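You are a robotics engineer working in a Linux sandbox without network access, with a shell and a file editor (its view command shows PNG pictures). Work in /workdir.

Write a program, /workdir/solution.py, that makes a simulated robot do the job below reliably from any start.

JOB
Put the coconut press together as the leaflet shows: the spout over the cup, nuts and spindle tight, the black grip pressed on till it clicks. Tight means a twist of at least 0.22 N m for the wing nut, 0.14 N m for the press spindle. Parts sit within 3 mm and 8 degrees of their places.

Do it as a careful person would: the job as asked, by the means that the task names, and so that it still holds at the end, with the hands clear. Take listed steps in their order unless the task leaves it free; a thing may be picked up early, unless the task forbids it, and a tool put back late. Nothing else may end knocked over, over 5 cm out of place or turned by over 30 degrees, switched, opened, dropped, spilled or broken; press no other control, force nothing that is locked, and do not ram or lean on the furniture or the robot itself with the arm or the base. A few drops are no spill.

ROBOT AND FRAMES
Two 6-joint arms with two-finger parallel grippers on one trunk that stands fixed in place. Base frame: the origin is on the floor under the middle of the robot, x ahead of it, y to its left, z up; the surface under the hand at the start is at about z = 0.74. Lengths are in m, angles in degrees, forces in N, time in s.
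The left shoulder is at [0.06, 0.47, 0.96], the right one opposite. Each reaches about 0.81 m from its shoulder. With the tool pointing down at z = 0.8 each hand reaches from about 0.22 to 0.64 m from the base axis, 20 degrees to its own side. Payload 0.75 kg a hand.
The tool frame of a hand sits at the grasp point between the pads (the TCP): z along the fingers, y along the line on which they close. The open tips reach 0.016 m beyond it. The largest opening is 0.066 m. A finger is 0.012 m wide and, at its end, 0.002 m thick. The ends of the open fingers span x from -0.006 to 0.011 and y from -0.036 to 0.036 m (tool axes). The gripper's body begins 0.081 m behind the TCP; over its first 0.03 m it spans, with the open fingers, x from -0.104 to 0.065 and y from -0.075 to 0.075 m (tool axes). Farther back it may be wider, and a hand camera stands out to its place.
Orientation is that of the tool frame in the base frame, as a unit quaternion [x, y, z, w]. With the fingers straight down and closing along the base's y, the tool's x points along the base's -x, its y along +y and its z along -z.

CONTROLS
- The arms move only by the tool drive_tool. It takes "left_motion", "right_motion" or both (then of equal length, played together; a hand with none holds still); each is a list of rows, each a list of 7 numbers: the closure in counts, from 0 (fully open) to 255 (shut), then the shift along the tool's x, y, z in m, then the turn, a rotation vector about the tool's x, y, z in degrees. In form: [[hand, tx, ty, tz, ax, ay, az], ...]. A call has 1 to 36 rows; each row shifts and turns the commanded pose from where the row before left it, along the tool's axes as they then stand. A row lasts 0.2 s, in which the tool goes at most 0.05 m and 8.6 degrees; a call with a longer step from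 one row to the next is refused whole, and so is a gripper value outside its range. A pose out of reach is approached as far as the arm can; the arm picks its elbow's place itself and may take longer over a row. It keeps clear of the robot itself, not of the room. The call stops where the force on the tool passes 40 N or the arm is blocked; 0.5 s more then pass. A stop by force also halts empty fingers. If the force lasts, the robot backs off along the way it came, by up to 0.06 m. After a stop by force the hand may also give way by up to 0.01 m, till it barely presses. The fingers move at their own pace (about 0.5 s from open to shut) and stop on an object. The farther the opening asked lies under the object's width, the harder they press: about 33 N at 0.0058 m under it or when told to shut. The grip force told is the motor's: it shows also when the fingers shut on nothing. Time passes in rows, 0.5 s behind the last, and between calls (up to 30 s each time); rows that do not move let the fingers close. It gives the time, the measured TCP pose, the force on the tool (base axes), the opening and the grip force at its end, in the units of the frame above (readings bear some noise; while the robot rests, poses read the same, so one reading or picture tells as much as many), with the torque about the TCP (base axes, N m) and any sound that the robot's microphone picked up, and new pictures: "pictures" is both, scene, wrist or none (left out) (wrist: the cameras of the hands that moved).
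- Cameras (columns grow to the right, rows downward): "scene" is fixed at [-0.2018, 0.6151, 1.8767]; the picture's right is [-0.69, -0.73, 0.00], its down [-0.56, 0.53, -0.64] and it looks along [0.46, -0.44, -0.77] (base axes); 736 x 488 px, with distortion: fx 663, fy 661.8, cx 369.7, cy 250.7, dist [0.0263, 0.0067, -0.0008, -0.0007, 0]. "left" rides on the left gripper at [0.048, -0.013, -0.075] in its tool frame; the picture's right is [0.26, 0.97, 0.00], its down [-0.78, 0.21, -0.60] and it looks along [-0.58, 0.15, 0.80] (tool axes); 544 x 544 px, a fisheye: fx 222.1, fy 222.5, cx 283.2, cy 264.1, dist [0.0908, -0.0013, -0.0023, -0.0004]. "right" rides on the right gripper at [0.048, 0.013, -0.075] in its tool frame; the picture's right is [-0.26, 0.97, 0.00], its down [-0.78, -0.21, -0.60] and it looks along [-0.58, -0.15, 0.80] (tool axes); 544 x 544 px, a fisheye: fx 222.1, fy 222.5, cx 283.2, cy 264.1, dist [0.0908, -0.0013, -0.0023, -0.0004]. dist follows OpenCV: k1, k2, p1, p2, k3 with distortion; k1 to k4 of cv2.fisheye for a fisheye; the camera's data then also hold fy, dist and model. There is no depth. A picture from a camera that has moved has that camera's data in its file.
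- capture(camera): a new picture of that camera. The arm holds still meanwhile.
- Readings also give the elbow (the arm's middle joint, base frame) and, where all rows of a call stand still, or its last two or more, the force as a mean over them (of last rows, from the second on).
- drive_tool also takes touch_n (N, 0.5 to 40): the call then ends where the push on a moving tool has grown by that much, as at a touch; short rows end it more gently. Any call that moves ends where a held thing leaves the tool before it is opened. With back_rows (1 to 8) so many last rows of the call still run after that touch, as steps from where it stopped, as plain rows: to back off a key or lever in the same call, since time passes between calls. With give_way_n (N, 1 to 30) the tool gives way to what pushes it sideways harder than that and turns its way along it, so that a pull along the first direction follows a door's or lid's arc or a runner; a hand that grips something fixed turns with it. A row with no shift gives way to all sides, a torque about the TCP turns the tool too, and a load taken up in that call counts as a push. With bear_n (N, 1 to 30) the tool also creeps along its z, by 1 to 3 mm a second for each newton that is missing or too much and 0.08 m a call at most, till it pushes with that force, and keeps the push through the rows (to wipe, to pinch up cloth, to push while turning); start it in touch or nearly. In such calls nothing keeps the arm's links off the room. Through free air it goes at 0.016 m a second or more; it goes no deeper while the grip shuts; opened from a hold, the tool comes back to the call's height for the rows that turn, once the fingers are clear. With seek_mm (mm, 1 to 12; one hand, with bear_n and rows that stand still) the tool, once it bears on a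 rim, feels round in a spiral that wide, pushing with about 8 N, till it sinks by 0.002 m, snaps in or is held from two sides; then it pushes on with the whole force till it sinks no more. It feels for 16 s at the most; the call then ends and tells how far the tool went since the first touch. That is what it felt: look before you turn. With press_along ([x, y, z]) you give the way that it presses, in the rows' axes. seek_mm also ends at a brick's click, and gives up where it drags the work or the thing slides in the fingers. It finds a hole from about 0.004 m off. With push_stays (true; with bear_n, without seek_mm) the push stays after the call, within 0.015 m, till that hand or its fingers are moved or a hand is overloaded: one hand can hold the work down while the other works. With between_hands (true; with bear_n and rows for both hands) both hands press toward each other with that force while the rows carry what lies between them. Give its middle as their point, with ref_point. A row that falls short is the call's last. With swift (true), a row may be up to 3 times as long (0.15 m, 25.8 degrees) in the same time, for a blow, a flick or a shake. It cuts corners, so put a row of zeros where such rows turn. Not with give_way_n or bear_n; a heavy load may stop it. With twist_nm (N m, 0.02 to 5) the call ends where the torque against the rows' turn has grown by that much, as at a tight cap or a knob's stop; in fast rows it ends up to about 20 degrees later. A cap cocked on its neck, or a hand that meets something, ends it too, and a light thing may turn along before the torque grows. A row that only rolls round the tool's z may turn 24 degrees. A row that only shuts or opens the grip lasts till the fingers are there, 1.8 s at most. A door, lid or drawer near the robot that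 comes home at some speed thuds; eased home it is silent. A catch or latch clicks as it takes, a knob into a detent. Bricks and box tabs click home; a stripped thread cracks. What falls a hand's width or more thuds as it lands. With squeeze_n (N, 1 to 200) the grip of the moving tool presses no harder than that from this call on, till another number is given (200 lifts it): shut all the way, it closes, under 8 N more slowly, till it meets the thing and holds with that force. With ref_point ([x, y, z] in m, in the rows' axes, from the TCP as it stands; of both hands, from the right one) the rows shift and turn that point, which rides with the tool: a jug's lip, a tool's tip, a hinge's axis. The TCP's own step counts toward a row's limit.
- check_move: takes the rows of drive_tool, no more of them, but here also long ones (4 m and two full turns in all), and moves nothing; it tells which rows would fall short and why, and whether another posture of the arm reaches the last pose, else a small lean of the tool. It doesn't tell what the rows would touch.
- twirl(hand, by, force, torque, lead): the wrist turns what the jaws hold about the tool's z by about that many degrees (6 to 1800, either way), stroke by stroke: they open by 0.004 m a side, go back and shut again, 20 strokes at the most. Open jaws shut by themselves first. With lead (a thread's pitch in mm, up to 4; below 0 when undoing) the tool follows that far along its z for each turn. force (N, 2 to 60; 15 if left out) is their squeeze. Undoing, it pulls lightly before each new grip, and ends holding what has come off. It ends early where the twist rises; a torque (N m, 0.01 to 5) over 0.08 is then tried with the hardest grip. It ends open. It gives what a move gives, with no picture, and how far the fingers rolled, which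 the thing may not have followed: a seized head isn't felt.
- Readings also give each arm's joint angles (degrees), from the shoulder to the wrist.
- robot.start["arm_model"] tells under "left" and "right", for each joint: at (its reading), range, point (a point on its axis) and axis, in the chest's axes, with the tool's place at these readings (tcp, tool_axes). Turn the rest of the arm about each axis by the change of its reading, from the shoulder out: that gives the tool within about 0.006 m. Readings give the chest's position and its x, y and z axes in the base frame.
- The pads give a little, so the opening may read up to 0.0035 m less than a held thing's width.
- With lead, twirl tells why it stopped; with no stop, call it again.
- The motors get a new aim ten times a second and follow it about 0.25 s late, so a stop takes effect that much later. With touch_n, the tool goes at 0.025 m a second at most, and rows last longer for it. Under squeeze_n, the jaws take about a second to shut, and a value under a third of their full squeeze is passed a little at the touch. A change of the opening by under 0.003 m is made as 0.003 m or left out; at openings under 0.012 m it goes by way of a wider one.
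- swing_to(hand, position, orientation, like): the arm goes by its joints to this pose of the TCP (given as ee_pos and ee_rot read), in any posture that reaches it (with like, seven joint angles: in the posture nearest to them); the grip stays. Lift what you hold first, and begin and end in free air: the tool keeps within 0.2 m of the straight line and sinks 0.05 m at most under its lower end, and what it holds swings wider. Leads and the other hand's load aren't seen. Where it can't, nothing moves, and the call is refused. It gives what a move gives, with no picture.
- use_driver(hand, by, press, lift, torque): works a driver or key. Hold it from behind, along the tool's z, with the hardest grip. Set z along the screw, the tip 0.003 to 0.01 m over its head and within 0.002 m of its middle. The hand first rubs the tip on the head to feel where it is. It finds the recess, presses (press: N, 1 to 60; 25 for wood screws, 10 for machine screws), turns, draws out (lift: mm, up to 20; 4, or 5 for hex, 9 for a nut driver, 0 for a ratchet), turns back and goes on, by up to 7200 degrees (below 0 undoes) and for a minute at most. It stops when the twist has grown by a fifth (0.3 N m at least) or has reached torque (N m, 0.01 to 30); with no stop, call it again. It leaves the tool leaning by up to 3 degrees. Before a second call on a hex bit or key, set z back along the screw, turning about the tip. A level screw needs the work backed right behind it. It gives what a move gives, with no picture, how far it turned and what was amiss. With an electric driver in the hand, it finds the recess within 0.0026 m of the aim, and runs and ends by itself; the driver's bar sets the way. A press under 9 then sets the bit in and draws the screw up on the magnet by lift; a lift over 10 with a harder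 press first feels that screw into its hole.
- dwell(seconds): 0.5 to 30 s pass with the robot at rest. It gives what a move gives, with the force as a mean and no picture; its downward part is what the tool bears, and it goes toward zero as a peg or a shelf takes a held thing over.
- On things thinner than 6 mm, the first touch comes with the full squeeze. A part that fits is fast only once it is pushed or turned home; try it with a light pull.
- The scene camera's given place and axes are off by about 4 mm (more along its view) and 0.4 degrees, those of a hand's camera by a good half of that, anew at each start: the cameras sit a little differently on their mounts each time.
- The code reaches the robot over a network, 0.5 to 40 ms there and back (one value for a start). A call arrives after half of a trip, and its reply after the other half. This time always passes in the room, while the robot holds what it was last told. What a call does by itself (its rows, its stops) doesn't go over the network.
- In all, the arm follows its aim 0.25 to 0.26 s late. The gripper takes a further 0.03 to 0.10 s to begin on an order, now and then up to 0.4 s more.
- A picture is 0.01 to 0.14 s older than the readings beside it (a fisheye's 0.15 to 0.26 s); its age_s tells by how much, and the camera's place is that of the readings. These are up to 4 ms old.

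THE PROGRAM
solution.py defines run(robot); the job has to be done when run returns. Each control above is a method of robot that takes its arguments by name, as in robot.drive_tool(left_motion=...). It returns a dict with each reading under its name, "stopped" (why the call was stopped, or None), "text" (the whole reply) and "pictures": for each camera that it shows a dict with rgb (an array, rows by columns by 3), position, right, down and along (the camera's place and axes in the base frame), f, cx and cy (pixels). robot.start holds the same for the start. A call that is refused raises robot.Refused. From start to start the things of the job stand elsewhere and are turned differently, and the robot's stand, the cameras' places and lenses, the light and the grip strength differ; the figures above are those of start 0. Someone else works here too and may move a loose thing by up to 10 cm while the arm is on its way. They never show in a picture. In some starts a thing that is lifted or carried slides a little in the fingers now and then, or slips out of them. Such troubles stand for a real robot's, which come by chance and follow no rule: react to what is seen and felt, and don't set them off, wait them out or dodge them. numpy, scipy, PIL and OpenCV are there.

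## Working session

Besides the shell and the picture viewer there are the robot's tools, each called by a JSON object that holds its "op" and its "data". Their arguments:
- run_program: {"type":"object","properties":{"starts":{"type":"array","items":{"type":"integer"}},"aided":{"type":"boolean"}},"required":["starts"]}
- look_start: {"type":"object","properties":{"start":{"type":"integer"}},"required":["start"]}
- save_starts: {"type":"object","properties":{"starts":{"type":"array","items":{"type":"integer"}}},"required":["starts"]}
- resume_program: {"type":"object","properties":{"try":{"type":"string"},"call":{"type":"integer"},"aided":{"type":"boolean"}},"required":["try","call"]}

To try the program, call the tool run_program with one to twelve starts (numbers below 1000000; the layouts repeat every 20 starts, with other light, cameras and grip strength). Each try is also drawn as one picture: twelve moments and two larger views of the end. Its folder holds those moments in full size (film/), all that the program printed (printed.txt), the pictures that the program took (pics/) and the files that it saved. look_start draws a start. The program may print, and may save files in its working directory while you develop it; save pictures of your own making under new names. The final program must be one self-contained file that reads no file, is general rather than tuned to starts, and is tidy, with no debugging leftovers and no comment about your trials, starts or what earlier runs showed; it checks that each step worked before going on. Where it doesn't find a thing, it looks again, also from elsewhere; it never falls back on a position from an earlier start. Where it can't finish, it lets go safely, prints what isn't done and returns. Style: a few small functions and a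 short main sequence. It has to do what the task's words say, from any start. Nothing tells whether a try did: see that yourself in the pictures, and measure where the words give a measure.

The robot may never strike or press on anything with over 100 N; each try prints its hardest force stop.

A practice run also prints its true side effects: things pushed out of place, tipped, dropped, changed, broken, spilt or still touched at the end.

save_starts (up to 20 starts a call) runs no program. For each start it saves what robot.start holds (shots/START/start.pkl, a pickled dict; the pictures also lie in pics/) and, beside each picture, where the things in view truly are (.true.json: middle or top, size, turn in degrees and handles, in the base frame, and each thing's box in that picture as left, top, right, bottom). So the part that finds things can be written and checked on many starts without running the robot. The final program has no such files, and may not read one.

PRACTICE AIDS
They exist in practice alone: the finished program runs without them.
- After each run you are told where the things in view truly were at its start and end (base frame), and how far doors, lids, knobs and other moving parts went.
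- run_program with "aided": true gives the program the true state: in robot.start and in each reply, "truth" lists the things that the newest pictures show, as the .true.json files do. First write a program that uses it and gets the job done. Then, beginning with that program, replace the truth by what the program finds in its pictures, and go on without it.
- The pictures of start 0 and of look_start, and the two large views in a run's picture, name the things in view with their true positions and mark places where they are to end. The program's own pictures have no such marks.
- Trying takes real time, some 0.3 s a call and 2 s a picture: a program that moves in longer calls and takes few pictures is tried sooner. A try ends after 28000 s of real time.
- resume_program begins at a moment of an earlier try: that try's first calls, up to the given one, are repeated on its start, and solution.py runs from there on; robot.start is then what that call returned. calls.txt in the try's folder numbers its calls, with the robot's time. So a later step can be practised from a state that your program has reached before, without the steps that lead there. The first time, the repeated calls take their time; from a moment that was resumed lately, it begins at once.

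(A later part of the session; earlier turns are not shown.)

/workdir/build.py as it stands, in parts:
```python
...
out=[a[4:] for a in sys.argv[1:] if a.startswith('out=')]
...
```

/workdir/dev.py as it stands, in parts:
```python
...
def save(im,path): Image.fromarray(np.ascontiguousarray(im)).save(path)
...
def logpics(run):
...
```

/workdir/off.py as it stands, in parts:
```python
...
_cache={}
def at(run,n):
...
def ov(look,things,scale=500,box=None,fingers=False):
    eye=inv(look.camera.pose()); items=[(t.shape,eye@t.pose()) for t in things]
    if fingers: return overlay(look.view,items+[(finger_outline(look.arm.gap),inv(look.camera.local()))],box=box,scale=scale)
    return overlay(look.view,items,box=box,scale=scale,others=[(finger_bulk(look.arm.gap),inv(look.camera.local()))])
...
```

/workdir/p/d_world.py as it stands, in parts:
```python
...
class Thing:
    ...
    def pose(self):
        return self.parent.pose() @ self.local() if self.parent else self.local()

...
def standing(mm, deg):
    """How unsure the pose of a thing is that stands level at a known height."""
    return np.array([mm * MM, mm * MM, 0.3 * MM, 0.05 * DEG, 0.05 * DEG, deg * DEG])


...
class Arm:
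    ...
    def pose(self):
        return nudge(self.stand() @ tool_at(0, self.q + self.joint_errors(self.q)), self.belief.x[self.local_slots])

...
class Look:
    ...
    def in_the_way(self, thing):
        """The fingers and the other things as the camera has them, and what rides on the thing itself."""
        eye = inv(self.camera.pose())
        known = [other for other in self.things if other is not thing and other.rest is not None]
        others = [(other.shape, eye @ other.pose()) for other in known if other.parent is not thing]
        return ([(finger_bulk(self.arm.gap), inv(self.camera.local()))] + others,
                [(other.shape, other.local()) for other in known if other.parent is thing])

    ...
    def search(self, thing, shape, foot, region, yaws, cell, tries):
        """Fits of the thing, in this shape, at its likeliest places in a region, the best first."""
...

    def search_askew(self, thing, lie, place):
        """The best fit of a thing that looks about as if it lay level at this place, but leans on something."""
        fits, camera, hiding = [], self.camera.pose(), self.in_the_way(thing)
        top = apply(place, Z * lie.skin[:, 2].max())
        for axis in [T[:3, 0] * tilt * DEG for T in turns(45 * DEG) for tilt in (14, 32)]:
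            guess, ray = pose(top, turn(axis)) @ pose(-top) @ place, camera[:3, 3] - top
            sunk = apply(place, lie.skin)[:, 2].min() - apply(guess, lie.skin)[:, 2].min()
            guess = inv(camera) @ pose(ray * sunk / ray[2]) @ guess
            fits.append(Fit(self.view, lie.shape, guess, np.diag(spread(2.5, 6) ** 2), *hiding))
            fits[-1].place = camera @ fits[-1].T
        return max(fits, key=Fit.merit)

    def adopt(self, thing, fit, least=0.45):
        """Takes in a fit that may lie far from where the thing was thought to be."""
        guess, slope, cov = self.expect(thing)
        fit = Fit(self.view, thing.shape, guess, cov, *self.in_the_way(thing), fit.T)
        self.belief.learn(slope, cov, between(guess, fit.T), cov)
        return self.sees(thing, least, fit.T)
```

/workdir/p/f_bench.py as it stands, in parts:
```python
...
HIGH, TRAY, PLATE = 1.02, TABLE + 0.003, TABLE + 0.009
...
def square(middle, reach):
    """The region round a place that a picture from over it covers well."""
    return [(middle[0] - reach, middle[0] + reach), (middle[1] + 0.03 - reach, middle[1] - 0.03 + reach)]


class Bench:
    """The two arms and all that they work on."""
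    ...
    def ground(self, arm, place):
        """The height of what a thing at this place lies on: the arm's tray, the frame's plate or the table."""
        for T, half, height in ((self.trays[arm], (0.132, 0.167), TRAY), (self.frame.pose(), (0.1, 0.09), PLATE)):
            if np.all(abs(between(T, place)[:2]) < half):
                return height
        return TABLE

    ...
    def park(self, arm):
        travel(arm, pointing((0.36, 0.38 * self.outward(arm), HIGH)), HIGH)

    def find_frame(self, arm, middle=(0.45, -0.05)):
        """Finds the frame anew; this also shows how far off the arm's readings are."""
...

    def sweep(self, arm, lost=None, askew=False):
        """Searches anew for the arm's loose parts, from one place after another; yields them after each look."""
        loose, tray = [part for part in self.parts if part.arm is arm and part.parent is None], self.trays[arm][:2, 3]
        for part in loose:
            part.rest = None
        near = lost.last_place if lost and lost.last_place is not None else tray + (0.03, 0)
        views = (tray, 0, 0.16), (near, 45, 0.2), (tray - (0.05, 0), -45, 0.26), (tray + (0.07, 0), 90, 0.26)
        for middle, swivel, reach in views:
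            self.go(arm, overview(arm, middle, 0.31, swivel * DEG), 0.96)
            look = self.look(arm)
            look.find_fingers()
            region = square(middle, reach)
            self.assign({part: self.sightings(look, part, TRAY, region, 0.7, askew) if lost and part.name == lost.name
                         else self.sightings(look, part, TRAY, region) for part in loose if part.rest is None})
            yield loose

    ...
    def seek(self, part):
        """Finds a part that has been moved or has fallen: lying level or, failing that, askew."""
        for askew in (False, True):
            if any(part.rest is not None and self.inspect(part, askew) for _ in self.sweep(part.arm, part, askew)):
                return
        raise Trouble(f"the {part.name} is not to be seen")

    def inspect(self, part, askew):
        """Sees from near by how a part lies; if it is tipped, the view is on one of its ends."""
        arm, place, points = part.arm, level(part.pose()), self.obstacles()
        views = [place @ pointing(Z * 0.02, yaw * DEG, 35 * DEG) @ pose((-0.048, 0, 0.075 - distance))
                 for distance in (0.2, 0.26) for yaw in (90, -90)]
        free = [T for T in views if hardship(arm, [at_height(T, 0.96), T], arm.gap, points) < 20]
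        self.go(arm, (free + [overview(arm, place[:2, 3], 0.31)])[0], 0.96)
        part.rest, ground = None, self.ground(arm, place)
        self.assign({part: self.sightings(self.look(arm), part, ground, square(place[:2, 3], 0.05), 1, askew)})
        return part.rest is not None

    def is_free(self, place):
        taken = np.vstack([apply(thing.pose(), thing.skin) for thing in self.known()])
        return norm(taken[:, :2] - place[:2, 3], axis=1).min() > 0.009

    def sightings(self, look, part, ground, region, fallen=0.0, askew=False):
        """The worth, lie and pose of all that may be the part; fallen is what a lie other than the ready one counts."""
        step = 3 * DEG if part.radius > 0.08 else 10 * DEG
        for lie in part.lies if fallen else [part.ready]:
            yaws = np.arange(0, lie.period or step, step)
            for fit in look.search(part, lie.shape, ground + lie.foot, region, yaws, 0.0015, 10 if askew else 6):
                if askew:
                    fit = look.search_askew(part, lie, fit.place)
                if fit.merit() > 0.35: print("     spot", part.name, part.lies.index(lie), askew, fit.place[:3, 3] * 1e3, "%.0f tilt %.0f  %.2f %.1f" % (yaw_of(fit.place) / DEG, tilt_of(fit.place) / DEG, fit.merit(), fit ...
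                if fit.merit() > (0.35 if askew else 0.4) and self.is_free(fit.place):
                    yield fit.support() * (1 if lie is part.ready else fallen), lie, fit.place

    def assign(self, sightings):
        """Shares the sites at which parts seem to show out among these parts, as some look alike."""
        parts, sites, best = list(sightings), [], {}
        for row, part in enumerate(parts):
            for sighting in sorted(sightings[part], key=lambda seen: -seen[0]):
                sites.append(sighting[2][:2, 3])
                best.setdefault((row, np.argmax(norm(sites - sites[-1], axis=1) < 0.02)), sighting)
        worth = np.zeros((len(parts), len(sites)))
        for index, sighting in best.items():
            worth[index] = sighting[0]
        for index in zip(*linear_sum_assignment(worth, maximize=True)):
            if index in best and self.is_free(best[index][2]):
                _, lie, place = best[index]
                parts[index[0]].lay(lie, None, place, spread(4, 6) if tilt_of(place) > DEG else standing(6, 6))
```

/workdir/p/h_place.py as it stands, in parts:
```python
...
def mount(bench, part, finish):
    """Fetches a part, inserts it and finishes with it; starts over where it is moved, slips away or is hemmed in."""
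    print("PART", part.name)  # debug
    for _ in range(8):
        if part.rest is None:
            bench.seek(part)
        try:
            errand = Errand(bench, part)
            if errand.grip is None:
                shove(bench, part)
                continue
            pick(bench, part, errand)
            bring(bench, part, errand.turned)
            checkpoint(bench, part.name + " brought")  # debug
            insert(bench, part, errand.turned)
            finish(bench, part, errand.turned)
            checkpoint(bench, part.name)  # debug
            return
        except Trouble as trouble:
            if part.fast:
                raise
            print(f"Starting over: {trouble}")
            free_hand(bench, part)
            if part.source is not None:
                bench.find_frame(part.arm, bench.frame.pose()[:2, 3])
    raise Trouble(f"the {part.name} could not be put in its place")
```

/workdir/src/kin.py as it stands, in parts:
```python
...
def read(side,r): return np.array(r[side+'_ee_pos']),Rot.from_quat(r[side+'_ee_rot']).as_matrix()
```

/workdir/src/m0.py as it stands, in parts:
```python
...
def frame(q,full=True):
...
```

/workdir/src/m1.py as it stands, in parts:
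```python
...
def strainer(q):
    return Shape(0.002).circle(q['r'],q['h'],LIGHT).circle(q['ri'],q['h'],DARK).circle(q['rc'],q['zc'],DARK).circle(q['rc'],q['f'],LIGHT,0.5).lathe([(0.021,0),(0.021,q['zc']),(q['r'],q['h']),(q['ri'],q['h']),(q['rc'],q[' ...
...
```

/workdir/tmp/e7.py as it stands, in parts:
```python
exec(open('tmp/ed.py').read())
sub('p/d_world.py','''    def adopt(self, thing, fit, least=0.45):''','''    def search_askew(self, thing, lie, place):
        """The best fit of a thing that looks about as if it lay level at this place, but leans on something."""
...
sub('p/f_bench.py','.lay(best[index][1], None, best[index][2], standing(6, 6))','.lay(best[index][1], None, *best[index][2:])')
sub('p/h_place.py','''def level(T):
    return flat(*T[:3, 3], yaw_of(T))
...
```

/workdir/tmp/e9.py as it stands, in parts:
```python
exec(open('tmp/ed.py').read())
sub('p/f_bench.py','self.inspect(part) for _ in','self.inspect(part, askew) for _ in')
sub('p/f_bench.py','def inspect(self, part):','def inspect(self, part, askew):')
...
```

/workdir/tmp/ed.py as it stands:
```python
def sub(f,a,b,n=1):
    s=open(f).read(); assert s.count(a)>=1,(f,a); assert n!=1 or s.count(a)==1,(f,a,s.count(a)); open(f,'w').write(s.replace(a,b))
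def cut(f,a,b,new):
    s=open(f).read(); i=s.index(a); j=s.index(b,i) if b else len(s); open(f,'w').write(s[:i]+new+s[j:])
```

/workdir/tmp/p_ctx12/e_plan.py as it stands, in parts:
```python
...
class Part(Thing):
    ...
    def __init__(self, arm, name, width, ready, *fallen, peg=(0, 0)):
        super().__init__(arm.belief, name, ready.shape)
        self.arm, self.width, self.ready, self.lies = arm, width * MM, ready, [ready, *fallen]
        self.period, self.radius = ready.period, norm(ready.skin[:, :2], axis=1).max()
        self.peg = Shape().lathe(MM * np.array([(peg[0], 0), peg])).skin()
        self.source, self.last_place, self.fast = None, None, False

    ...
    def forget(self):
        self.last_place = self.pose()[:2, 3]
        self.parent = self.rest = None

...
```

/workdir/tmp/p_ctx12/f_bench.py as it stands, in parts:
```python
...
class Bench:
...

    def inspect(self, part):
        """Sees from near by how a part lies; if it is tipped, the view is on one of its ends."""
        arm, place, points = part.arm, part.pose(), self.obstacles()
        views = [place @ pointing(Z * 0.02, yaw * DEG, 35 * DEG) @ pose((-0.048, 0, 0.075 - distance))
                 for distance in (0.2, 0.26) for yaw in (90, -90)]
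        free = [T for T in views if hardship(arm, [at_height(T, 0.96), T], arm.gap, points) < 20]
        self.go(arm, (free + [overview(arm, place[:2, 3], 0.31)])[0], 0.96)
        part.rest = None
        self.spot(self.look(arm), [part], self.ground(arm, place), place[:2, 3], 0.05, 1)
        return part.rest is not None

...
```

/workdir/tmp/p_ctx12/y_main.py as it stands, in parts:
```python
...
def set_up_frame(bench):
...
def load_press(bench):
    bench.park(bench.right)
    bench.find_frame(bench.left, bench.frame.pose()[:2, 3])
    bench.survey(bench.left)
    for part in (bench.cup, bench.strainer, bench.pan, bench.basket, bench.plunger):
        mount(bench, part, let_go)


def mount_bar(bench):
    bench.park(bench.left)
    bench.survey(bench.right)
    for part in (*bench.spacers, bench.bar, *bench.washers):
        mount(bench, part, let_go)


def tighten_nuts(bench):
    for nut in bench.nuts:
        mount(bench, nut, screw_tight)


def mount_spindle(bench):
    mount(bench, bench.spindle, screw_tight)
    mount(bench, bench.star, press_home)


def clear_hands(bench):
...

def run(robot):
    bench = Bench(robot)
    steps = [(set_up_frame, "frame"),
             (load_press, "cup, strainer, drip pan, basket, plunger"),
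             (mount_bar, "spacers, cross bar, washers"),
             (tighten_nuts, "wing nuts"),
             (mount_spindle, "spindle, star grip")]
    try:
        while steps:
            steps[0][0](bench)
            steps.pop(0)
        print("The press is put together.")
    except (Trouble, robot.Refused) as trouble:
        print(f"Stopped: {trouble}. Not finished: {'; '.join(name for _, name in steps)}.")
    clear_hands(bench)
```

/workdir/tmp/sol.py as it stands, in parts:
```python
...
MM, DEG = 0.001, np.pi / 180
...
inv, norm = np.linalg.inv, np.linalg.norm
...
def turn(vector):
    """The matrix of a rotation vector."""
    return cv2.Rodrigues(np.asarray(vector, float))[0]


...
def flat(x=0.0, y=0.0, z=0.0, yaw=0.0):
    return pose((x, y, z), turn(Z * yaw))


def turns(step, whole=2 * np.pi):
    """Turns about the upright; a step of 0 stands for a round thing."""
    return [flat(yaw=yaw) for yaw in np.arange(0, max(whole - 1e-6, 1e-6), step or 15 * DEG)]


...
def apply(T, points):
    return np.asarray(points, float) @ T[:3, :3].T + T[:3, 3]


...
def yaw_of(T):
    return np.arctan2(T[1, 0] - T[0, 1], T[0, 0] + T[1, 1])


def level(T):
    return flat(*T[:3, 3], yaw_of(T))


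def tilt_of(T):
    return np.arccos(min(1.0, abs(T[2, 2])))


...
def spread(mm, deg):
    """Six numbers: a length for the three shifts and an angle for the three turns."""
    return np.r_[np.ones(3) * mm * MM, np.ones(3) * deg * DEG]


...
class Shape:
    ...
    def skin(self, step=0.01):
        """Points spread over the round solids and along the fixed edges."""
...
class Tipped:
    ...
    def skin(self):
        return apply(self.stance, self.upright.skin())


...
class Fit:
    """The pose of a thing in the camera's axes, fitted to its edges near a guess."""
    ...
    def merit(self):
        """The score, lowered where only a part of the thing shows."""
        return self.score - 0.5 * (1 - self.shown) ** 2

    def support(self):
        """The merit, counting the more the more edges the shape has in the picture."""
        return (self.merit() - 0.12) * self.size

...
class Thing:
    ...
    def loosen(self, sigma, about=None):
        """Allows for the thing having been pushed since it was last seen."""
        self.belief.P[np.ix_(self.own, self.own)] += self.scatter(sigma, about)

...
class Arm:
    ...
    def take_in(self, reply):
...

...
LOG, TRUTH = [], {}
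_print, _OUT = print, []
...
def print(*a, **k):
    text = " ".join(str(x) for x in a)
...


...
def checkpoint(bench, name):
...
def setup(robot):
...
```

```bash
cd /workdir; grep -E "^(JUDGE|Starting|PART|   SHOVE|   grip)" runs/050_start92/debug.txt | cut -c1-200 | head -48; echo; awk '/JUDGE dropped 290/,/FAILED drip/' runs/050_start87/debug.txt | grep -v "spot \(cup\|plunger\|strainer\|basket\)" | uniq | cut -c1-200 | head -30; echo ....;  awk '/JUDGE dropped 545/,/^calls/' runs/050_start87/debug.txt | grep -v "spot \(spacer\|wing\|washer\|cross\|spindle\)" | uniq | cut -c1-260 | head -50
```

```text
PART cup
   grip cost 0.0 lean 0 open 66 [-46.58  28.34 106.4   -1.54  44.76  -4.1 ] [-60.12  52.4   57.59  -1.54  69.52  38.91]
JUDGE dropped 167 cup ('TRUE', [0.372, 0.074, 0.761], -84.0, 0, [0.74, 0.782])
Starting over: dropped
   grip cost 0.0 lean 0 open 66 [-51.22  43.19  78.17  -1.76  57.88 -23.58] [-59.96  52.31  57.71  -1.75  69.24  38.99]
JUDGE  holds 198
JUDGE  mounted
PART strainer
   grip cost 6.4 lean 0 open 66 [-32.4   20.17 124.34  -1.82  34.73  10.37] [-59.48  49.92  57.98  -1.83  71.25 -50.66]
JUDGE dropped 247 strainer ('TRUE', [0.405, 0.071, 0.752], -84.0, 0, [0.74, 0.764])
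Starting over: dropped
   grip cost 6.4 lean 0 open 66 [-48.38  47.4   71.38  -1.88  60.39 -80.53] [-59.46  50.01  57.86  -1.87  71.31 -50.61]
JUDGE  holds 273
JUDGE  mounted
PART drip pan
   grip cost 5.7 lean 20 open 26 [-20.32  29.82 108.82 -25.05  25.01  47.62] [-57.8   54.01  47.43 -21.89  81.06  99.59]
JUDGE dropped 327 drip pan ('TRUE', [0.279, 0.31, 0.769], -82.0, 16, [0.737, 0.801])
Starting over: dropped
   grip cost 5.1 lean 20 open 26 [ -41.06   11.72  135.7     9.33   46.64 -108.98] [-62.09  44.94  64.92   5.23  50.44 -21.77]
JUDGE  holds 363
JUDGE  mounted
PART basket
   grip cost 1.7 lean 10 open 26 [-35.53  49.56  59.26   6.39  76.4   50.22] [-64.58  48.93  46.31   4.48  76.23 138.42]
Starting over: the left hand cannot reach [0.5  0.11 0.89]
   grip cost 26.9 lean 55 open 26 [-26.11  52.16  77.88 -29.35  96.42 156.34] [-53.3   36.76  87.09 -80.72  26.2  -84.2 ]
Starting over: the basket is no longer where it was
   grip cost 11.0 lean 35 open 26 [-69.98  22.24 121.94  57.24  38.92  52.12] [-59.47  36.57  75.26 -13.46  33.62  17.16]
Starting over: the basket is no longer where it was
   SHOVE cost 1099.6 [327.79  60.55 763.04] [385.75  76.07 763.04] [379.86  74.5  750.04] ('TRUE', [0.533, 0.098, 0.786], -84.0, 24, [0.739, 0.833])
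Starting over: the basket cannot be brought to its place
   grip cost 11.5 lean 35 open 26 [-70.95  22.48 123.05  60.95  39.33  47.  ] [-59.46  36.57  75.26 -13.53  33.66  17.28]
Starting over: the basket is no longer where it was
   grip cost 7.2 lean 35 open 26 [-61.67  42.    73.69   6.19  81.72  18.93] [-54.84  45.16  59.38 -38.31  69.43  85.54]
Starting over: the basket is no longer where it was
   SHOVE cost 85.6 [336.54  61.99 771.59] [284.58  31.99 771.59] [279.27  28.92 754.64] ('TRUE', [0.533, 0.098, 0.786], -84.0, 24, [0.739, 0.833])
   grip cost 27.9 lean 55 open 26 [ -20.66   31.08  131.46 -100.08   51.9   152.  ] [-53.26  36.78  87.04 -80.65  26.33 -84.18]
Starting over: the basket is no longer where it was
JUDGE  FAILED basket the basket could not be put in its place
PART plunger
   grip cost 6.0 lean 10 open 41 [-36.31  34.09  96.69  -4.17  38.75   8.32] [-65.3   57.49  35.1   -0.21  76.9  -11.47]
Starting over: the plunger is no longer where it was
   grip cost 6.0 lean 10 open 41 [-33.62  40.29  84.3   -0.92  44.77  -6.23] [-65.31  57.46  35.12  -0.2   76.87 -11.43]
JUDGE dropped 690 plunger ('TRUE', [0.528, 0.11, 0.814], -69.0, 18, [0.784, 0.844])
Starting over: dropped
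   grip cost 5.1 lean 20 open 41 [-34.63  45.95  70.81   3.29  64.39  49.42] [ -60.32   49.37   52.92  -16.38   62.33 -136.21]
JUDGE  holds 730
Starting over: the plunger does not go into its place
   grip cost 5.2 lean 20 open 41 [-33.26  48.51  65.75  -0.68  69.6   39.51] [ -60.33   49.56   52.62  -16.36   62.42 -136.31]

JUDGE dropped 290 drip pan ('TRUE', [0.283, 0.417, 0.764], -98.0, 21, [0.726, 0.802])
Starting over: dropped
     #295 sees frame True 0.63/0.93 moved [-0.02 -0.01 -0.02] own [ 3.87 -3.58  0.12 -0.   -0.07  4.43] | err [ 1.8 -1.8  0.1] tilt 0.1 true 0
JUDGE  FAILED drip pan the drip pan is not to be seen
....
JUDGE dropped 545 star grip ('TRUE', [0.298, -0.535, 0.761], -73.0, 58, [0.723, 0.798])
Starting over: dropped
     #550 sees frame True 0.74/0.73 moved [ 0.   -0.   -0.01] own [ 3.37 -2.76 -0.41  0.05 -0.11  4.17] | err [ 1.9 -2.8 -0.4] tilt 0.1 true 0
     spot star grip 0 True [ 438.03 -654.81  745.44] 46 tilt 17  0.47 10.6 True
     spot star grip 0 True [ 287.78 -540.88  748.75] 1 tilt 29  0.35 9.2 True
     spot star grip 0 True [ 308.95 -526.57  746.91] 34 tilt 49  0.47 12.4 True
     spot star grip 0 True [ 301.39 -531.14  750.09] 30 tilt 29  0.43 12.8 True
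     spot star grip 0 True [ 426.62 -670.28  747.39] 52 tilt 15  0.41 8.3 True
     spot star grip 0 True [ 297.88 -514.71  747.09] 11 tilt 40  0.37 9.7 True
     spot star grip 0 True [ 433.16 -680.97  748.3 ] 57 tilt 39  0.41 6.7 True
     spot star grip 0 True [ 430.36 -668.64  749.32] 38 tilt 30  0.43 7.8 True
     spot star grip 0 True [ 306.34 -536.15  750.29] 38 tilt 39  0.46 19.5 True
     spot star grip 0 True [ 293.38 -552.92  745.9 ] 26 tilt 19  0.39 15.8 True
     spot star grip 0 True [ 303.16 -530.08  747.01] 12 tilt 40  0.38 11.7 True
     spot star grip 0 True [ 345.36 -568.8   745.55] 45 tilt 44  0.36 12.0 True
   grip cost 4.5 lean 20 open 66 [-38.5   14.17 142.93  44.02  36.92  96.89] [55.78 17.36 87.68 -1.18 55.61 11.97]
     #574 sees star grip True 0.76/1.00 moved [4.07 6.34 2.07] own [  6.8    2.48  -2.94   2.01 -17.73  -6.77] | err [12.4  5.2 29.4] tilt 57.0 true 58
     #576 sees star grip True 0.78/1.00 moved [-0.12  0.36  0.11] own [  6.97   2.84  -2.94   2.06 -18.07  -6.34] | err [12.3  5.6 29.5] tilt 57.4 true 58
   #577 drive_tool: None right hand out of reach, approached as far as the arm can: row 1 (row 1: the arm would meet the robot's body; short by 0.005 m and 1.0 degrees)
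   #578 drive_tool: None right hand out of reach, approached as far as the arm can: row 1 (row 1: the arm would meet the robot's body; short by 0.006 m and 1.0 degrees)
   #579 drive_tool: None right hand out of reach, approached as far as the arm can: row 1 (row 1: the arm would meet the robot's body; short by 0.007 m and 1.0 degrees)
   #580 drive_tool: None right hand out of reach, approached as far as the arm can: row 1 (row 1: the arm would meet the robot's body; short by 0.006 m and 1.0 degrees)
   #581 drive_tool: None right hand out of reach, approached as far as the arm can: row 1 (row 1: the arm would meet the robot's body; short by 0.007 m and 1.0 degrees)
   #582 drive_tool: None right hand out of reach, approached as far as the arm can: row 1 (row 1: the arm would meet the robot's body; short by 0.007 m and 1.0 degrees)
   #583 drive_tool: None right hand out of reach, approached as far as the arm can: row 1 (row 1: the arm would meet the robot's body; short by 0.006 m and 1.0 degrees)
   #584 drive_tool: None right hand out of reach, approached as far as the arm can: row 1 (row 1: the arm would meet the robot's body; short by 0.007 m and 1.0 degrees)
   #585 drive_tool: None right hand out of reach, approached as far as the arm can: row 1 (row 1: the arm would meet the robot's body; short by 0.006 m and 1.0 degrees)
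   #586 drive_tool: None right hand out of reach, approached as far as the arm can: row 1 (row 1: the arm would meet the robot's body; short by 0.007 m and 1.0 degrees)
   #587 drive_tool: None right hand out of reach, approached as far as the arm can: row 1 (row 1: the arm would meet the robot's body; short by 0.007 m and 1.0 degrees)
Starting over: the right hand was stopped: it fell short
Traceback (most recent call last):
  File "solution.py", line 1721, in mount
    pick(bench, part, errand)
    ~~~~^^^^^^^^^^^^^^^^^^^^^
  File "solution.py", line 1560, in pick
    arm.move(goal, 0.015)
    ~~~~~~~~^^^^^^^^^^^^^
  File "solution.py", line 829, in move
    raise Trouble(f"the {self.side} hand was stopped: {stopped}")
<run_path>.Trouble: the right hand was stopped: it fell short

During handling of the above exception, another exception occurred:

Traceback (most recent call last):
  File "solution.py", line 2076, in run
    _plain_run(SPY)
    ~~~~~~~~~~^^^^^
  File "solution.py", line 1928, in run
    mount(bench, part, let_go)
    ~~~~~^^^^^^^^^^^^^^^^^^^^^
```

```bash
cd /workdir; cat > tmp/e10.py <<'EOF'
exec(open('tmp/ed.py').read())
cut('p/d_world.py','    def search_askew(','    def adopt(','''    def search_askew(self, thing, lie, place):
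        """The best fit of a thing that looks about as if it lay level at this place, but rests on something."""
        fits, camera, hiding = [], self.camera.pose(), self.in_the_way(thing)
        top = apply(place, Z * lie.skin[:, 2].max())
        ray = camera[:3, 3] - top
        for axis in [0 * Z] + [T[:3, 0] * tilt * DEG for T in turns(45 * DEG) for tilt in (12, 32)]:
            guess = pose(top, turn(axis)) @ pose(-top) @ place
            lift = apply(place, lie.skin)[:, 2].min() - apply(guess, lie.skin)[:, 2].min() if axis.any() else 0.01
            guess = inv(camera) @ pose(ray * lift / ray[2]) @ guess
            fits.append(Fit(self.view, lie.shape, guess, np.diag(spread(2.5, 6) ** 2), *hiding))
            fits[-1].place = camera @ fits[-1].T
        return max(fits, key=Fit.merit)

''')
EOF
python3 tmp/e10.py
cat > tmp/ins.py <<'EOF'
"""all inspect-like and sweep looks after a drop: level / askew merits, true or false"""
exec(open("off.py").read())
import sys,time,re
def cases(run):
    s,L,P=logpics(run); _cache[run]=(s,L,P); out=[]; name=None
    lines=open(f'runs/{run}/debug.txt').read().splitlines()
    marks=[]
    for l in lines:
        if l.startswith('PART'): name=l[5:]
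        m=re.search(r'#(\d+) sees',l)
        if m: marks.append((int(m.group(1)),name))
    for n,e in sorted(P.items()):
        if 'state' not in e: continue
        before=[nm for k,nm in marks if k<=n]
        if before and before[-1] and n not in [k for k,_ in marks]: out.append((n,before[-1]))
    return out
for run in sys.argv[1:]:
  for n,name in cases(run):
    b,look=at(run,n); arm=look.arm
    cand=[p for p in b.parts if p.name==name and p.arm is arm and p.parent is None]
    if not cand: continue
    part=cand[0]
    if part.rest is None or arm.pose()[2,3]>0.97: continue    # inspect looks only
    place=level(part.pose()); part.rest=None; key=name.split()[-1]
    truth=[t for t in TRUTH['now'] if key in t['name'] and 'tray' not in t['name']]
    t0=time.time(); row=[]
    near=min(truth,key=lambda t:norm(np.array(t['centre'][:2])-place[:2,3])) if truth else None
    real=near is not None and norm(np.array(near['centre'][:2])-place[:2,3])<0.035
    for k,lie in enumerate(part.lies):
        step=3*DEG if part.radius>0.08 else 10*DEG
        fs=look.search(part,lie.shape,b.ground(arm,place)+lie.foot,square(place[:2,3],0.05),np.arange(0,lie.period or step,step),0.0015,6)
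        fs=[f for f in fs if b.is_free(f.place)]
        if not fs: row.append('L%d none'%k); continue
        a=max((look.search_askew(part,lie,f.place) for f in fs[:3]),key=Fit.support); f=max(fs,key=Fit.support)
        row.append('L%d %.2f/%.0f ask %.2f/%.0f t%.0f z%.0f'%(k,f.merit(),f.support(),a.merit(),a.support(),tilt_of(a.place)/DEG,(a.place[2,3]-TRAY)*1e3))
    _print(run,n,name,'REAL tilt %s'%near['tilt'] if real else 'FALSE',' | '.join(row),'%.0fs'%(time.time()-t0),flush=True); _OUT.clear()
EOF
(timeout 500 python3 tmp/ins.py 050_start92 > tmp/o0 2>&1 &) ; sleep 3; timeout 500 python3 tmp/ins.py 050_start87 049_start86 049_start91 039_start71 038_start71 046_start118 > tmp/o1 2>&1; cat tmp/o0 tmp/o1
```

```text
049_start86 347 wing nut REAL tilt 0 L0 0.64/27 ask 0.65/27 t1 z-2 4s
049_start91 504 wing nut REAL tilt 0 L0 0.54/26 ask 0.54/25 t3 z-3 3s
```

```bash
cd /workdir; python3 - <<'EOF'
exec(open('tmp/ed.py').read())
cut('tmp/ins.py','    if part.rest is None or arm.pose()','    truth=','''    T=arm.pose()
    if abs(tilt_of(T)-35*DEG)>2.5*DEG or T[2,3]>0.96: continue
    o=apply(T,[0.048,0,0]); place=flat(*(o+T[:3,2]*(0.766-o[2])/T[2,2])[:2],TRAY); part.rest=None; key=name.split()[-1]
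''')
EOF
(timeout 300 python3 tmp/ins.py 050_start92 > tmp/o0 2>&1 &) ; sleep 3; timeout 300 python3 tmp/ins.py 050_start87 049_start86 049_start91 039_start71 038_start71 046_start118 > tmp/o1 2>&1; sleep 20; cat tmp/o0 tmp/o1
```

```text
050_start92 180 cup REAL tilt 0 L0 0.70/87 ask 0.71/89 t1 z-4 5s
050_start92 260 strainer REAL tilt 0 L0 0.68/93 ask 0.68/93 t0 z-3 6s
050_start92 350 drip pan REAL tilt 16 L0 0.22/32 ask 0.45/112 t16 z9 8s
050_start92 428 basket FALSE L0 0.18/11 ask 0.23/18 t30 z18 | L1 0.34/45 ask 0.54/58 t40 z11 14s
050_start92 437 basket FALSE L0 0.17/9 ask 0.18/10 t9 z7 | L1 0.22/16 ask 0.25/22 t17 z3 15s
050_start92 457 basket FALSE L0 0.18/12 ask 0.24/24 t13 z7 | L1 0.33/38 ask 0.47/41 t45 z18 14s
050_start92 463 basket FALSE L0 0.18/12 ask 0.23/22 t15 z4 | L1 0.32/41 ask 0.55/58 t41 z11 17s
050_start92 472 basket FALSE L0 0.17/9 ask 0.18/11 t10 z9 | L1 0.23/17 ask 0.26/23 t10 z7 14s
050_start92 491 basket FALSE L0 0.16/8 ask 0.18/12 t12 z7 | L1 0.32/41 ask 0.44/67 t25 z18 17s
050_start92 498 basket FALSE L0 0.16/9 ask 0.24/24 t16 z6 | L1 0.32/43 ask 0.55/60 t40 z16 16s
050_start92 507 basket FALSE L0 0.15/7 ask 0.20/15 t35 z19 | L1 0.27/21 ask 0.27/27 t5 z14 14s
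050_start92 520 basket FALSE L0 0.18/12 ask 0.22/21 t15 z6 | L1 0.31/40 ask 0.55/54 t44 z16 16s
050_start92 526 basket FALSE L0 0.15/7 ask 0.24/26 t16 z6 | L1 0.31/40 ask 0.57/63 t41 z15 16s
050_start92 535 basket FALSE L0 0.16/8 ask 0.18/12 t22 z22 | L1 0.23/16 ask 0.41/42 t36 z27 15s
050_start92 555 basket FALSE L0 0.17/11 ask 0.25/27 t14 z6 | L1 0.32/36 ask 0.36/41 t3 z10 16s
050_start92 561 basket FALSE L0 0.17/10 ask 0.22/21 t32 z14 | L1 0.34/39 ask 0.56/60 t40 z17 17s
050_start92 570 basket FALSE L0 0.16/9 ask 0.17/11 t10 z9 | L1 0.24/19 ask 0.40/40 t35 z27 16s
050_start92 590 basket FALSE L0 0.17/10 ask 0.24/24 t11 z6 | L1 0.32/42 ask 0.56/62 t40 z17 16s
050_start92 599 basket FALSE L0 0.17/10 ask 0.18/11 t10 z8 | L1 0.24/19 ask 0.26/22 t20 z4 14s
050_start92 605 basket FALSE L0 0.11/-1 ask 0.21/18 t17 z20 | L1 0.39/34 ask 0.44/53 t8 z10 13s
050_start92 624 basket FALSE L0 0.08/-8 ask 0.16/8 t14 z4 | L1 0.21/17 ask 0.34/37 t27 z16 10s
050_start87 167 cup REAL tilt 0 L0 0.64/81 ask 0.65/82 t1 z-0 7s
050_start87 232 strainer REAL tilt 0 L0 0.63/88 ask 0.63/89 t0 z1 6s
050_start87 355 basket REAL tilt 14 L0 0.37/53 ask 0.70/118 t14 z7 | L1 0.33/31 ask 0.42/48 t7 z13 13s
050_start87 361 basket REAL tilt 14 L0 0.37/52 ask 0.71/119 t14 z7 | L1 0.34/44 ask 0.38/45 t32 z15 16s
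050_start87 367 basket FALSE L0 0.26/29 ask 0.29/33 t17 z2 | L1 0.37/47 ask 0.44/54 t18 z-1 13s
050_start87 373 basket REAL tilt 14 L0 0.38/53 ask 0.70/115 t14 z7 | L1 0.34/35 ask 0.35/48 t13 z4 14s
050_start87 453 plunger REAL tilt 15 L0 0.39/31 ask 0.82/86 t15 z8 4s
050_start87 459 plunger REAL tilt 15 L0 0.39/31 ask 0.82/86 t15 z8 5s
050_start87 469 plunger REAL tilt 15 L0 0.39/30 ask 0.81/83 t14 z8 4s
050_start87 568 star grip REAL tilt 58 L0 0.30/11 ask 0.39/16 t4 z3 4s
049_start86 79 cup REAL tilt 27 L0 0.31/27 ask 0.87/121 t28 z10 6s
049_start86 144 strainer REAL tilt 0 L0 0.60/84 ask 0.60/85 t1 z1 5s
049_start86 209 plunger REAL tilt 16 L0 0.37/28 ask 0.77/79 t16 z9 4s
049_start86 299 star grip REAL tilt 47 L0 0.26/9 ask 0.50/20 t30 z5 4s
049_start86 353 wing nut REAL tilt 0 L0 0.63/35 ask 0.63/35 t1 z-1 5s
049_start91 105 cup REAL tilt 18 L0 0.39/40 ask 0.89/125 t19 z8 6s
049_start91 122 cup REAL tilt 0 L0 0.86/114 ask 0.87/115 t1 z-0 5s
049_start91 170 strainer FALSE L0 0.63/75 ask 0.66/79 t1 z6 5s
049_start91 178 strainer FALSE L0 0.13/1 ask 0.19/10 t30 z13 6s
049_start91 186 strainer FALSE L0 0.63/75 ask 0.66/79 t1 z6 5s
049_start91 220 plunger REAL tilt 0 L0 0.18/7 ask 0.21/11 t27 z16 4s
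049_start91 229 plunger REAL tilt 0 L0 0.18/6 ask 0.23/14 t14 z8 5s
049_start91 235 plunger REAL tilt 0 L0 0.16/5 ask 0.23/12 t19 z10 5s
049_start91 241 plunger REAL tilt 0 L0 0.17/6 ask 0.23/13 t15 z5 4s
049_start91 250 plunger REAL tilt 0 L0 0.16/5 ask 0.23/13 t19 z9 3s
049_start91 256 plunger REAL tilt 0 L0 0.15/4 ask 0.23/13 t14 z9 4s
049_start91 302 drip pan REAL tilt 18 L0 none 1s
049_start91 312 drip pan REAL tilt 18 L0 none 1s
049_start91 353 basket FALSE L0 0.20/14 ask 0.22/18 t27 z21 | L1 none 3s
049_start91 368 basket FALSE L0 0.22/18 ask 0.27/28 t26 z21 | L1 none 5s
049_start91 374 basket REAL tilt 22 L0 0.32/36 ask 0.74/111 t22 z13 | L1 0.37/36 ask 0.46/43 t41 z23 11s
049_start91 391 basket FALSE L0 0.25/25 ask 0.31/38 t9 z5 | L1 none 3s
049_start91 403 basket FALSE L0 0.15/5 ask 0.20/14 t17 z1 | L1 none 6s
049_start91 410 basket FALSE L0 none | L1 none 1s
049_start91 457 star grip REAL tilt 47 L0 0.29/11 ask 0.49/19 t30 z5 3s
049_start91 510 wing nut REAL tilt 0 L0 0.70/40 ask 0.71/41 t0 z-1 4s
039_start71 699 spindle REAL tilt 90 L0 0.30/13 ask 0.34/14 t17 z7 | L1 0.51/36 ask 0.57/43 t10 z0 12s
038_start71 700 spindle REAL tilt 90 L0 0.31/14 ask 0.34/15 t23 z5 | L1 0.45/31 ask 0.53/39 t38 z4 12s
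038_start71 827 spindle REAL tilt 107 L0 0.28/10 ask 0.34/14 t6 z3 | L1 0.38/22 ask 0.56/38 t38 z3 12s
038_start71 843 spindle REAL tilt 107 L0 0.23/8 ask 0.36/13 t48 z10 | L1 0.42/27 ask 0.55/40 t12 z-1 13s
046_start118 901 spindle REAL tilt 90 L0 0.30/13 ask 0.36/16 t15 z7 | L1 0.50/36 ask 0.56/41 t16 z-1 11s
```

```bash
cd /workdir; cat > tmp/e11.py <<'EOF'
exec(open('tmp/ed.py').read())
cut('p/d_world.py','    def search_askew(','    def adopt(','''    def search_askew(self, part, place):
        """The best fit of a part that looks about as if it stood level at this place, but rests on something."""
        fits, lie, camera, hiding = [], part.ready, self.camera.pose(), self.in_the_way(part)
        top = apply(place, Z * lie.skin[:, 2].max())
        ray = camera[:3, 3] - top
        for axis in [0 * Z] + [T[:3, 0] * tilt * DEG for T in turns(45 * DEG) for tilt in (12, 32)]:
            guess = pose(top, turn(axis)) @ pose(-top) @ place
            lift = apply(place, lie.skin)[:, 2].min() - apply(guess, lie.skin)[:, 2].min() if axis.any() else 0.01
            guess = inv(camera) @ pose(ray * lift / ray[2]) @ guess
            fits.append(Fit(self.view, lie.shape, guess, np.diag(spread(2.5, 6) ** 2), *hiding))
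            fits[-1].place = camera @ fits[-1].T
        return max(fits, key=Fit.merit)

''')
sub('p/f_bench.py','def sweep(self, arm, lost=None, askew=False):','def sweep(self, arm, lost=None, askew=None):')
sub('p/f_bench.py','''        for askew in (False, True):
            if any(part.rest is not None and self.inspect(part, askew) for''','''        for askew in (None, 0.35):
            if any(part.rest is not None and self.inspect(part) for''')
sub('p/f_bench.py','def inspect(self, part, askew):','def inspect(self, part):')
sub('p/f_bench.py','square(place[:2, 3], 0.05), 1, askew)','square(place[:2, 3], 0.05), 1, 0.4)')
cut('p/f_bench.py','    def sightings(self','    def assign(self','''    def sightings(self, look, part, ground, region, fallen=0.0, askew=None):
        """The worth, lie and pose of all that may be the part.

        fallen is what a lie other than the ready one counts, askew the merit from which a pose askew counts at all.
        """
        step = 3 * DEG if part.radius > 0.08 else 10 * DEG
        for lie in part.lies if fallen else [part.ready]:
            yaws = np.arange(0, lie.period or step, step)
            fits = look.search(part, lie.shape, ground + lie.foot, region, yaws, 0.0015, 6)
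            found = [(fit, 1 if lie is part.ready else fallen) for fit in fits if fit.merit() > 0.4]
            if askew and lie is part.ready:
                fits = [look.search_askew(part, fit.place) for fit in fits]
                found += [(fit, 0.8) for fit in fits if fit.merit() > askew]
            for fit, share in found:
                print("     spot", part.name, part.lies.index(lie), share, fit.place[:3, 3] * 1e3, "%.0f tilt %.0f  %.2f %.1f" % (yaw_of(fit.place) / DEG, tilt_of(fit.place) / DEG, fit.merit(), fit.support()), self.is_free(fit.place))  # debug
                if self.is_free(fit.place):
                    yield share * fit.support(), lie, fit.place

''')
sub('p/f_bench.py','spread(4, 6) if tilt_of(place) > DEG else standing(6, 6)','spread(4, 6) if tilt_of(place) else standing(6, 6)')
EOF
python3 tmp/e11.py; awk '/JUDGE dropped 1610/,/Starting over: the right/' runs/050_start92/debug.txt | grep -v "spot \(spacer\|wing\|washer\|star\|spindle\)" | uniq | cut -c1-200 | head -30; ls runs/050_start92/pics | grep -E "^16[0-4]" | grep png | tr '\n' ' '; python3 -c "
import numpy as np,cv2
print(cv2.Rodrigues(np.array([0,0,1.234]))[0][2,2]==1.0, [cv2.Rodrigues(np.array([0,0,a]))[0][2,2]==1.0 for a in np.linspace(-3,3,200)].count(False))"
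```

```text
JUDGE dropped 1610 cross bar ('TRUE', [0.328, -0.527, 0.764], -84.0, 0, [0.757, 0.771])
Starting over: dropped
     #1615 sees frame True 0.80/0.69 moved [-0.  0. -0.] own [ 3.45  5.31  0.01  0.22 -0.18  3.52] | err [-1.6  3.5  0. ] tilt 0.3 true 0
     spot cross bar 0 False [ 351.13 -510.3   743.  ] 96 tilt 0  0.37 41.6 True
     spot cross bar 0 False [ 330.96 -526.03  743.  ] 96 tilt 0  0.46 57.5 True
     spot cross bar 0 False [ 309.19 -507.67  743.  ] 96 tilt 0  0.41 60.7 True
     spot cross bar 0 False [ 308.68 -507.83  743.  ] 96 tilt 0  0.41 60.5 True
     spot cross bar 0 False [ 341.   -535.62  743.  ] 96 tilt 0  0.38 53.4 True
     spot cross bar 0 False [ 339.24 -519.91  743.  ] 96 tilt 0  0.37 51.9 True
   grip cost 0.1 lean 0 open 54 [  -7.44   13.46  143.25   -1.48   22.85 -103.26] [55.61 22.37 83.01 -1.56 74.25 67.01]
     #1628 sees cross bar True 0.39/1.00 moved [-7.31 -7.27 -0.05] own [-6.46  8.04 -0.05 -0.    0.   -0.09] | err [-26.1  12.1 -14. ] tilt 0.0 true 0
     #1630 sees cross bar True 0.35/1.00 moved [ 1.02  1.   -0.05] own [-5.57  6.92 -0.1   0.    0.01 -0.27] | err [-25.1  13.1 -14.1] tilt 0.0 true 0
   #1633 drive_tool: stopped in row 4 (right hand): the force on the tool passed its limit at 58 N (the readings are from after the stop); the commanded pose is now the measured one 
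Starting over: the right hand was stopped: stopped in row 4 (right hand): the force on the tool passed its limit at 58 N (the readings are from after the stop); the commanded pose is now the measured 
1604_right.png 1607_right.png 1610_right.png 1613_right.png 1617_right.png 1620_right.png 1623_right.png 1627_right.png 1631_right.png 1635_right.png 1641_right.png 1643_right.png True 36
```

```bash
cd /workdir; sed -i 's/if tilt_of(place) else standing/if tilt_of(place) > 0.1 * DEG else standing/' p/f_bench.py; cat > tmp/tb.py <<'EOF'
exec(open("off.py").read())
import time
print=_print
for n in (1623,):
    b,look=at('050_start92',n); part=b.bar; part.rest=None; t=time.process_time()
    b.assign({part:b.sightings(look,part,TRAY,square((0.309,-0.508),0.05),1,0.4)})
    _print(n,None if part.rest is None else (part.pose()[:3,3]*1e3,tilt_of(part.pose())/DEG),time.process_time()-t)
    save(ov(look,[part],scale=700),'tmp/a.png')
EOF
python3 tmp/tb.py
```

```text
     spot cross bar 0 1 [ 309.11 -507.68  743.  ] 96 tilt 0  0.41 60.3 True
     spot cross bar 0 0.8 [ 305.58 -507.95  748.47] 92 tilt 23  0.46 68.4 True
     spot cross bar 0 0.8 [ 303.54 -495.91  749.05] 96 tilt 17  0.41 60.1 True
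     spot cross bar 0 0.8 [ 297.46 -498.29  759.85] 93 tilt 26  0.42 60.2 True
     spot cross bar 0 0.8 [ 331.12 -527.43  758.95] 96 tilt 1  0.90 162.8 True
     spot cross bar 0 0.8 [ 338.3  -497.07  747.32] 96 tilt 8  0.49 76.8 True
     spot cross bar 0 0.8 [ 283.25 -527.05  786.55] 68 tilt 36  0.52 79.5 True
1623 (array([ 331.12, -527.43,  758.95]), np.float64(0.9094827917513565)) 14.529771975000001
```

View /workdir/tmp/a.png

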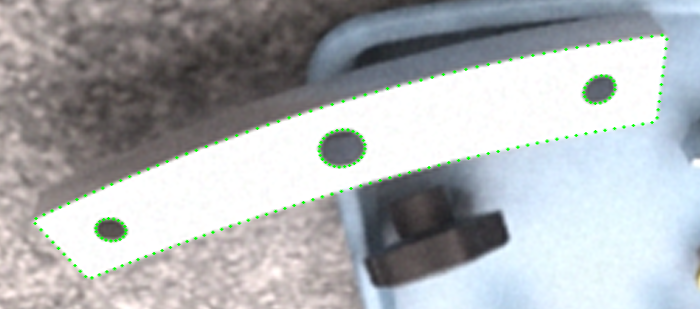

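```bash
cd /workdir; cat > tmp/e12.py <<'EOF'
exec(open('tmp/ed.py').read())
sub('p/e_plan.py','self.source, self.last_place, self.fast = None, None, False','self.source, self.last_place, self.fast, self.mounted = None, None, False, False')
sub('p/h_place.py','''            checkpoint(bench, part.name)  # debug
            return''','''            checkpoint(bench, part.name)  # debug
            part.mounted = True
            return''')
cut('p/y_main.py','def run(robot):',None,'''def run(robot):
    bench = Bench(robot)
    try:
        set_up_frame(bench)
        load_press(bench)
        mount_bar(bench)
        tighten_nuts(bench)
        mount_spindle(bench)
        print("The press is put together.")
    except (Trouble, robot.Refused) as trouble:
        print(f"Stopped: {trouble}. Not mounted: {', '.join(part.name for part in bench.parts if not part.mounted)}.")
    clear_hands(bench)
''')
EOF
python3 tmp/e12.py; cat > p/x22.py <<'EOF'
from i_screw import *


def run(robot):
    bench = setup(robot)
    for arm in (bench.left, bench.right):
        arm.take_in(robot._r.start)
        arm.aim, arm.lag = arm.q.copy(), np.zeros(6)
    bench.left.closure = 0
    bench.strainer.forget()
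    bench.strainer.last_place = bench.left.pose()[:2, 3]
    bench.strainer.source = np.eye(4)
    bench.frame.loosen(standing(30, 15))
    bench.find_frame(bench.left, bench.frame.pose()[:2, 3])
    mount(bench, bench.strainer, let_go)
    bench.park(bench.left)
    print("The press is put together.")
EOF
sed -n 96,104p runs/047_start123/calls.txt; ls runs/048_start123/ck_1[01]*; python3 build.py p/x22.py ck=runs/048_start123/ck_109.pkl
```

```text
96 166.6 s drive_tool
97 167.4 s drive_tool
98 169.7 s drive_tool
99 172.3 s drive_tool
100 173.4 s drive_tool
101 175.5 s drive_tool
102 177.1 s drive_tool
103 181.2 s drive_tool
104 181.9 s drive_tool
runs/048_start123/ck_109.pkl
2013 lines
```

{"op": "resume_program", "data": {"try": "047_start123", "call": 101, "aided": true}}

```text
start 123: the program ran to its end; ended at 306 s after 32 calls; force stops 0; side effects: none; picture: runs/051_start123/film.png
truly, at the start (base frame, m): press frame middle [0.46, 0.016, 0.842], turned -172.0 degrees; milk cup middle [0.343, 0.263, 0.764], turned -95.0 degrees; milk strainer middle [0.364, 0.376, 0.755], turned -95.0 degrees; drip pan middle [0.531, 0.362, 0.757], turned -95.0 degrees; press basket middle [0.547, 0.236, 0.778], turned -95.0 degrees; plunger middle [0.446, 0.25, 0.762], turned -95.0 degrees; post spacer middle [0.501, -0.178, 0.763], turned -89.0 degrees; post spacer middle [0.502, -0.233, 0.763], turned -89.0 degrees; cross bar middle [0.577, -0.262, 0.75], turned -89.0 degrees; thick washer middle [0.431, -0.179, 0.757], turned -89.0 degrees; thick washer middle [0.432, -0.234, 0.757], turned -89.0 degrees; wing nut middle [0.356, -0.186, 0.754], turned -89.0 degrees; wing nut middle [0.357, -0.257, 0.754], turned -89.0 degrees; press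 spindle middle [0.503, -0.323, 0.776], turned -89.0 degrees; star grip middle [0.408, -0.335, 0.757], turned -89.0 degrees; fittings tray middle [0.467, -0.264, 0.755], turned -89.0 degrees
truly, at the end (base frame, m): press frame middle [0.318, -0.015, 0.842], turned -178.0 degrees; milk cup middle [0.316, 0.037, 0.773], turned -154.0 degrees; milk strainer middle [0.334, 0.213, 0.763], turned -74.0 degrees; drip pan middle [0.531, 0.362, 0.757], turned -95.0 degrees; press basket middle [0.547, 0.236, 0.778], turned -95.0 degrees; plunger middle [0.446, 0.25, 0.762], turned -95.0 degrees; post spacer middle [0.501, -0.178, 0.763], turned -89.0 degrees; post spacer middle [0.502, -0.233, 0.763], turned -89.0 degrees; cross bar middle [0.577, -0.262, 0.75], turned -89.0 degrees; thick washer middle [0.431, -0.179, 0.757], turned -89.0 degrees; thick washer middle [0.432, -0.234, 0.757], turned -89.0 degrees; wing nut middle [0.356, -0.186, 0.754], turned -89.0 degrees; wing nut middle [0.357, -0.257, 0.754], turned -89.0 degrees; press spindle middle [0.503, -0.323, 0.776], turned -89.0 degrees; star grip middle [0.408, -0.335, 0.757], turned -89.0 degrees; basket tray middle [0.454, 0.317, 0.748], turned -95.0 degrees
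n run
    _plain_run(SPY)
    ~~~~~~~~~~^^^^^
  File "solution.py", line 1856, in run
    mount(bench, bench.strainer, let_go)
    ~~~~~^^^^^^^^^^^^^^^^^^^^^^^^^^^^^^^
  File "solution.py", line 1722, in mount
    bench.seek(part)
    ~~~~~~~~~~^^^^^^
  File "solution.py", line 1260, in seek
    raise Trouble(f"the {part.name} is not to be seen")
<run_path>.Trouble: the strainer is not to be seen

calls 141 cpu 34
```

```bash
cd /workdir; grep -v "spot \(cup\|plunger\|drip\|basket\)" runs/051_start123/debug.txt | uniq | cut -c1-200 | head -30; ls runs/051_start123/pics | grep png | tr '\n' ' '
```

```text
     #112 sees frame True 0.66/0.92 moved [ 0.18 -0.09 -0.03] own [  5.98 -10.96  -0.    -0.02  -0.    -0.18] | err [-3.6 -1.3 -0. ] tilt 0.0 true 0
PART strainer
     spot strainer 0 0.8 [332.94 203.13 753.31] -1 tilt 33  0.35 30.4 True
     spot strainer 0 0.8 [313.09  29.39 753.85] 0 tilt 5  0.40 30.3 False
     spot strainer 0 1 [562.1  203.29 743.  ] -0 tilt 0  0.49 36.1 False
     spot strainer 0 0.8 [567.05 197.5  754.17] -0 tilt 32  0.51 50.7 False
     spot strainer 0 0.8 [335.03 202.25 752.64] 1 tilt 33  0.39 37.2 True
     spot strainer 0 0.8 [335.21 202.39 752.98] 1 tilt 33  0.39 37.7 True
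     spot strainer 0 0.8 [558.55 228.64 755.04] -1 tilt 31  0.35 14.7 False
Traceback (most recent call last):
  File "solution.py", line 1994, in run
    _plain_run(SPY)
    ~~~~~~~~~~^^^^^
  File "solution.py", line 1856, in run
    mount(bench, bench.strainer, let_go)
    ~~~~~^^^^^^^^^^^^^^^^^^^^^^^^^^^^^^^
  File "solution.py", line 1722, in mount
    bench.seek(part)
    ~~~~~~~~~~^^^^^^
  File "solution.py", line 1260, in seek
    raise Trouble(f"the {part.name} is not to be seen")
<run_path>.Trouble: the strainer is not to be seen

   #141 capture: None taken
calls 141 cpu 34
132_left.png 136_left.png 139_left.png 141_left.png 144_left.png 146_left.png 151_left.png 156_left.png 159_left.png 162_left.png 167_left.png 168_scene.png 
```

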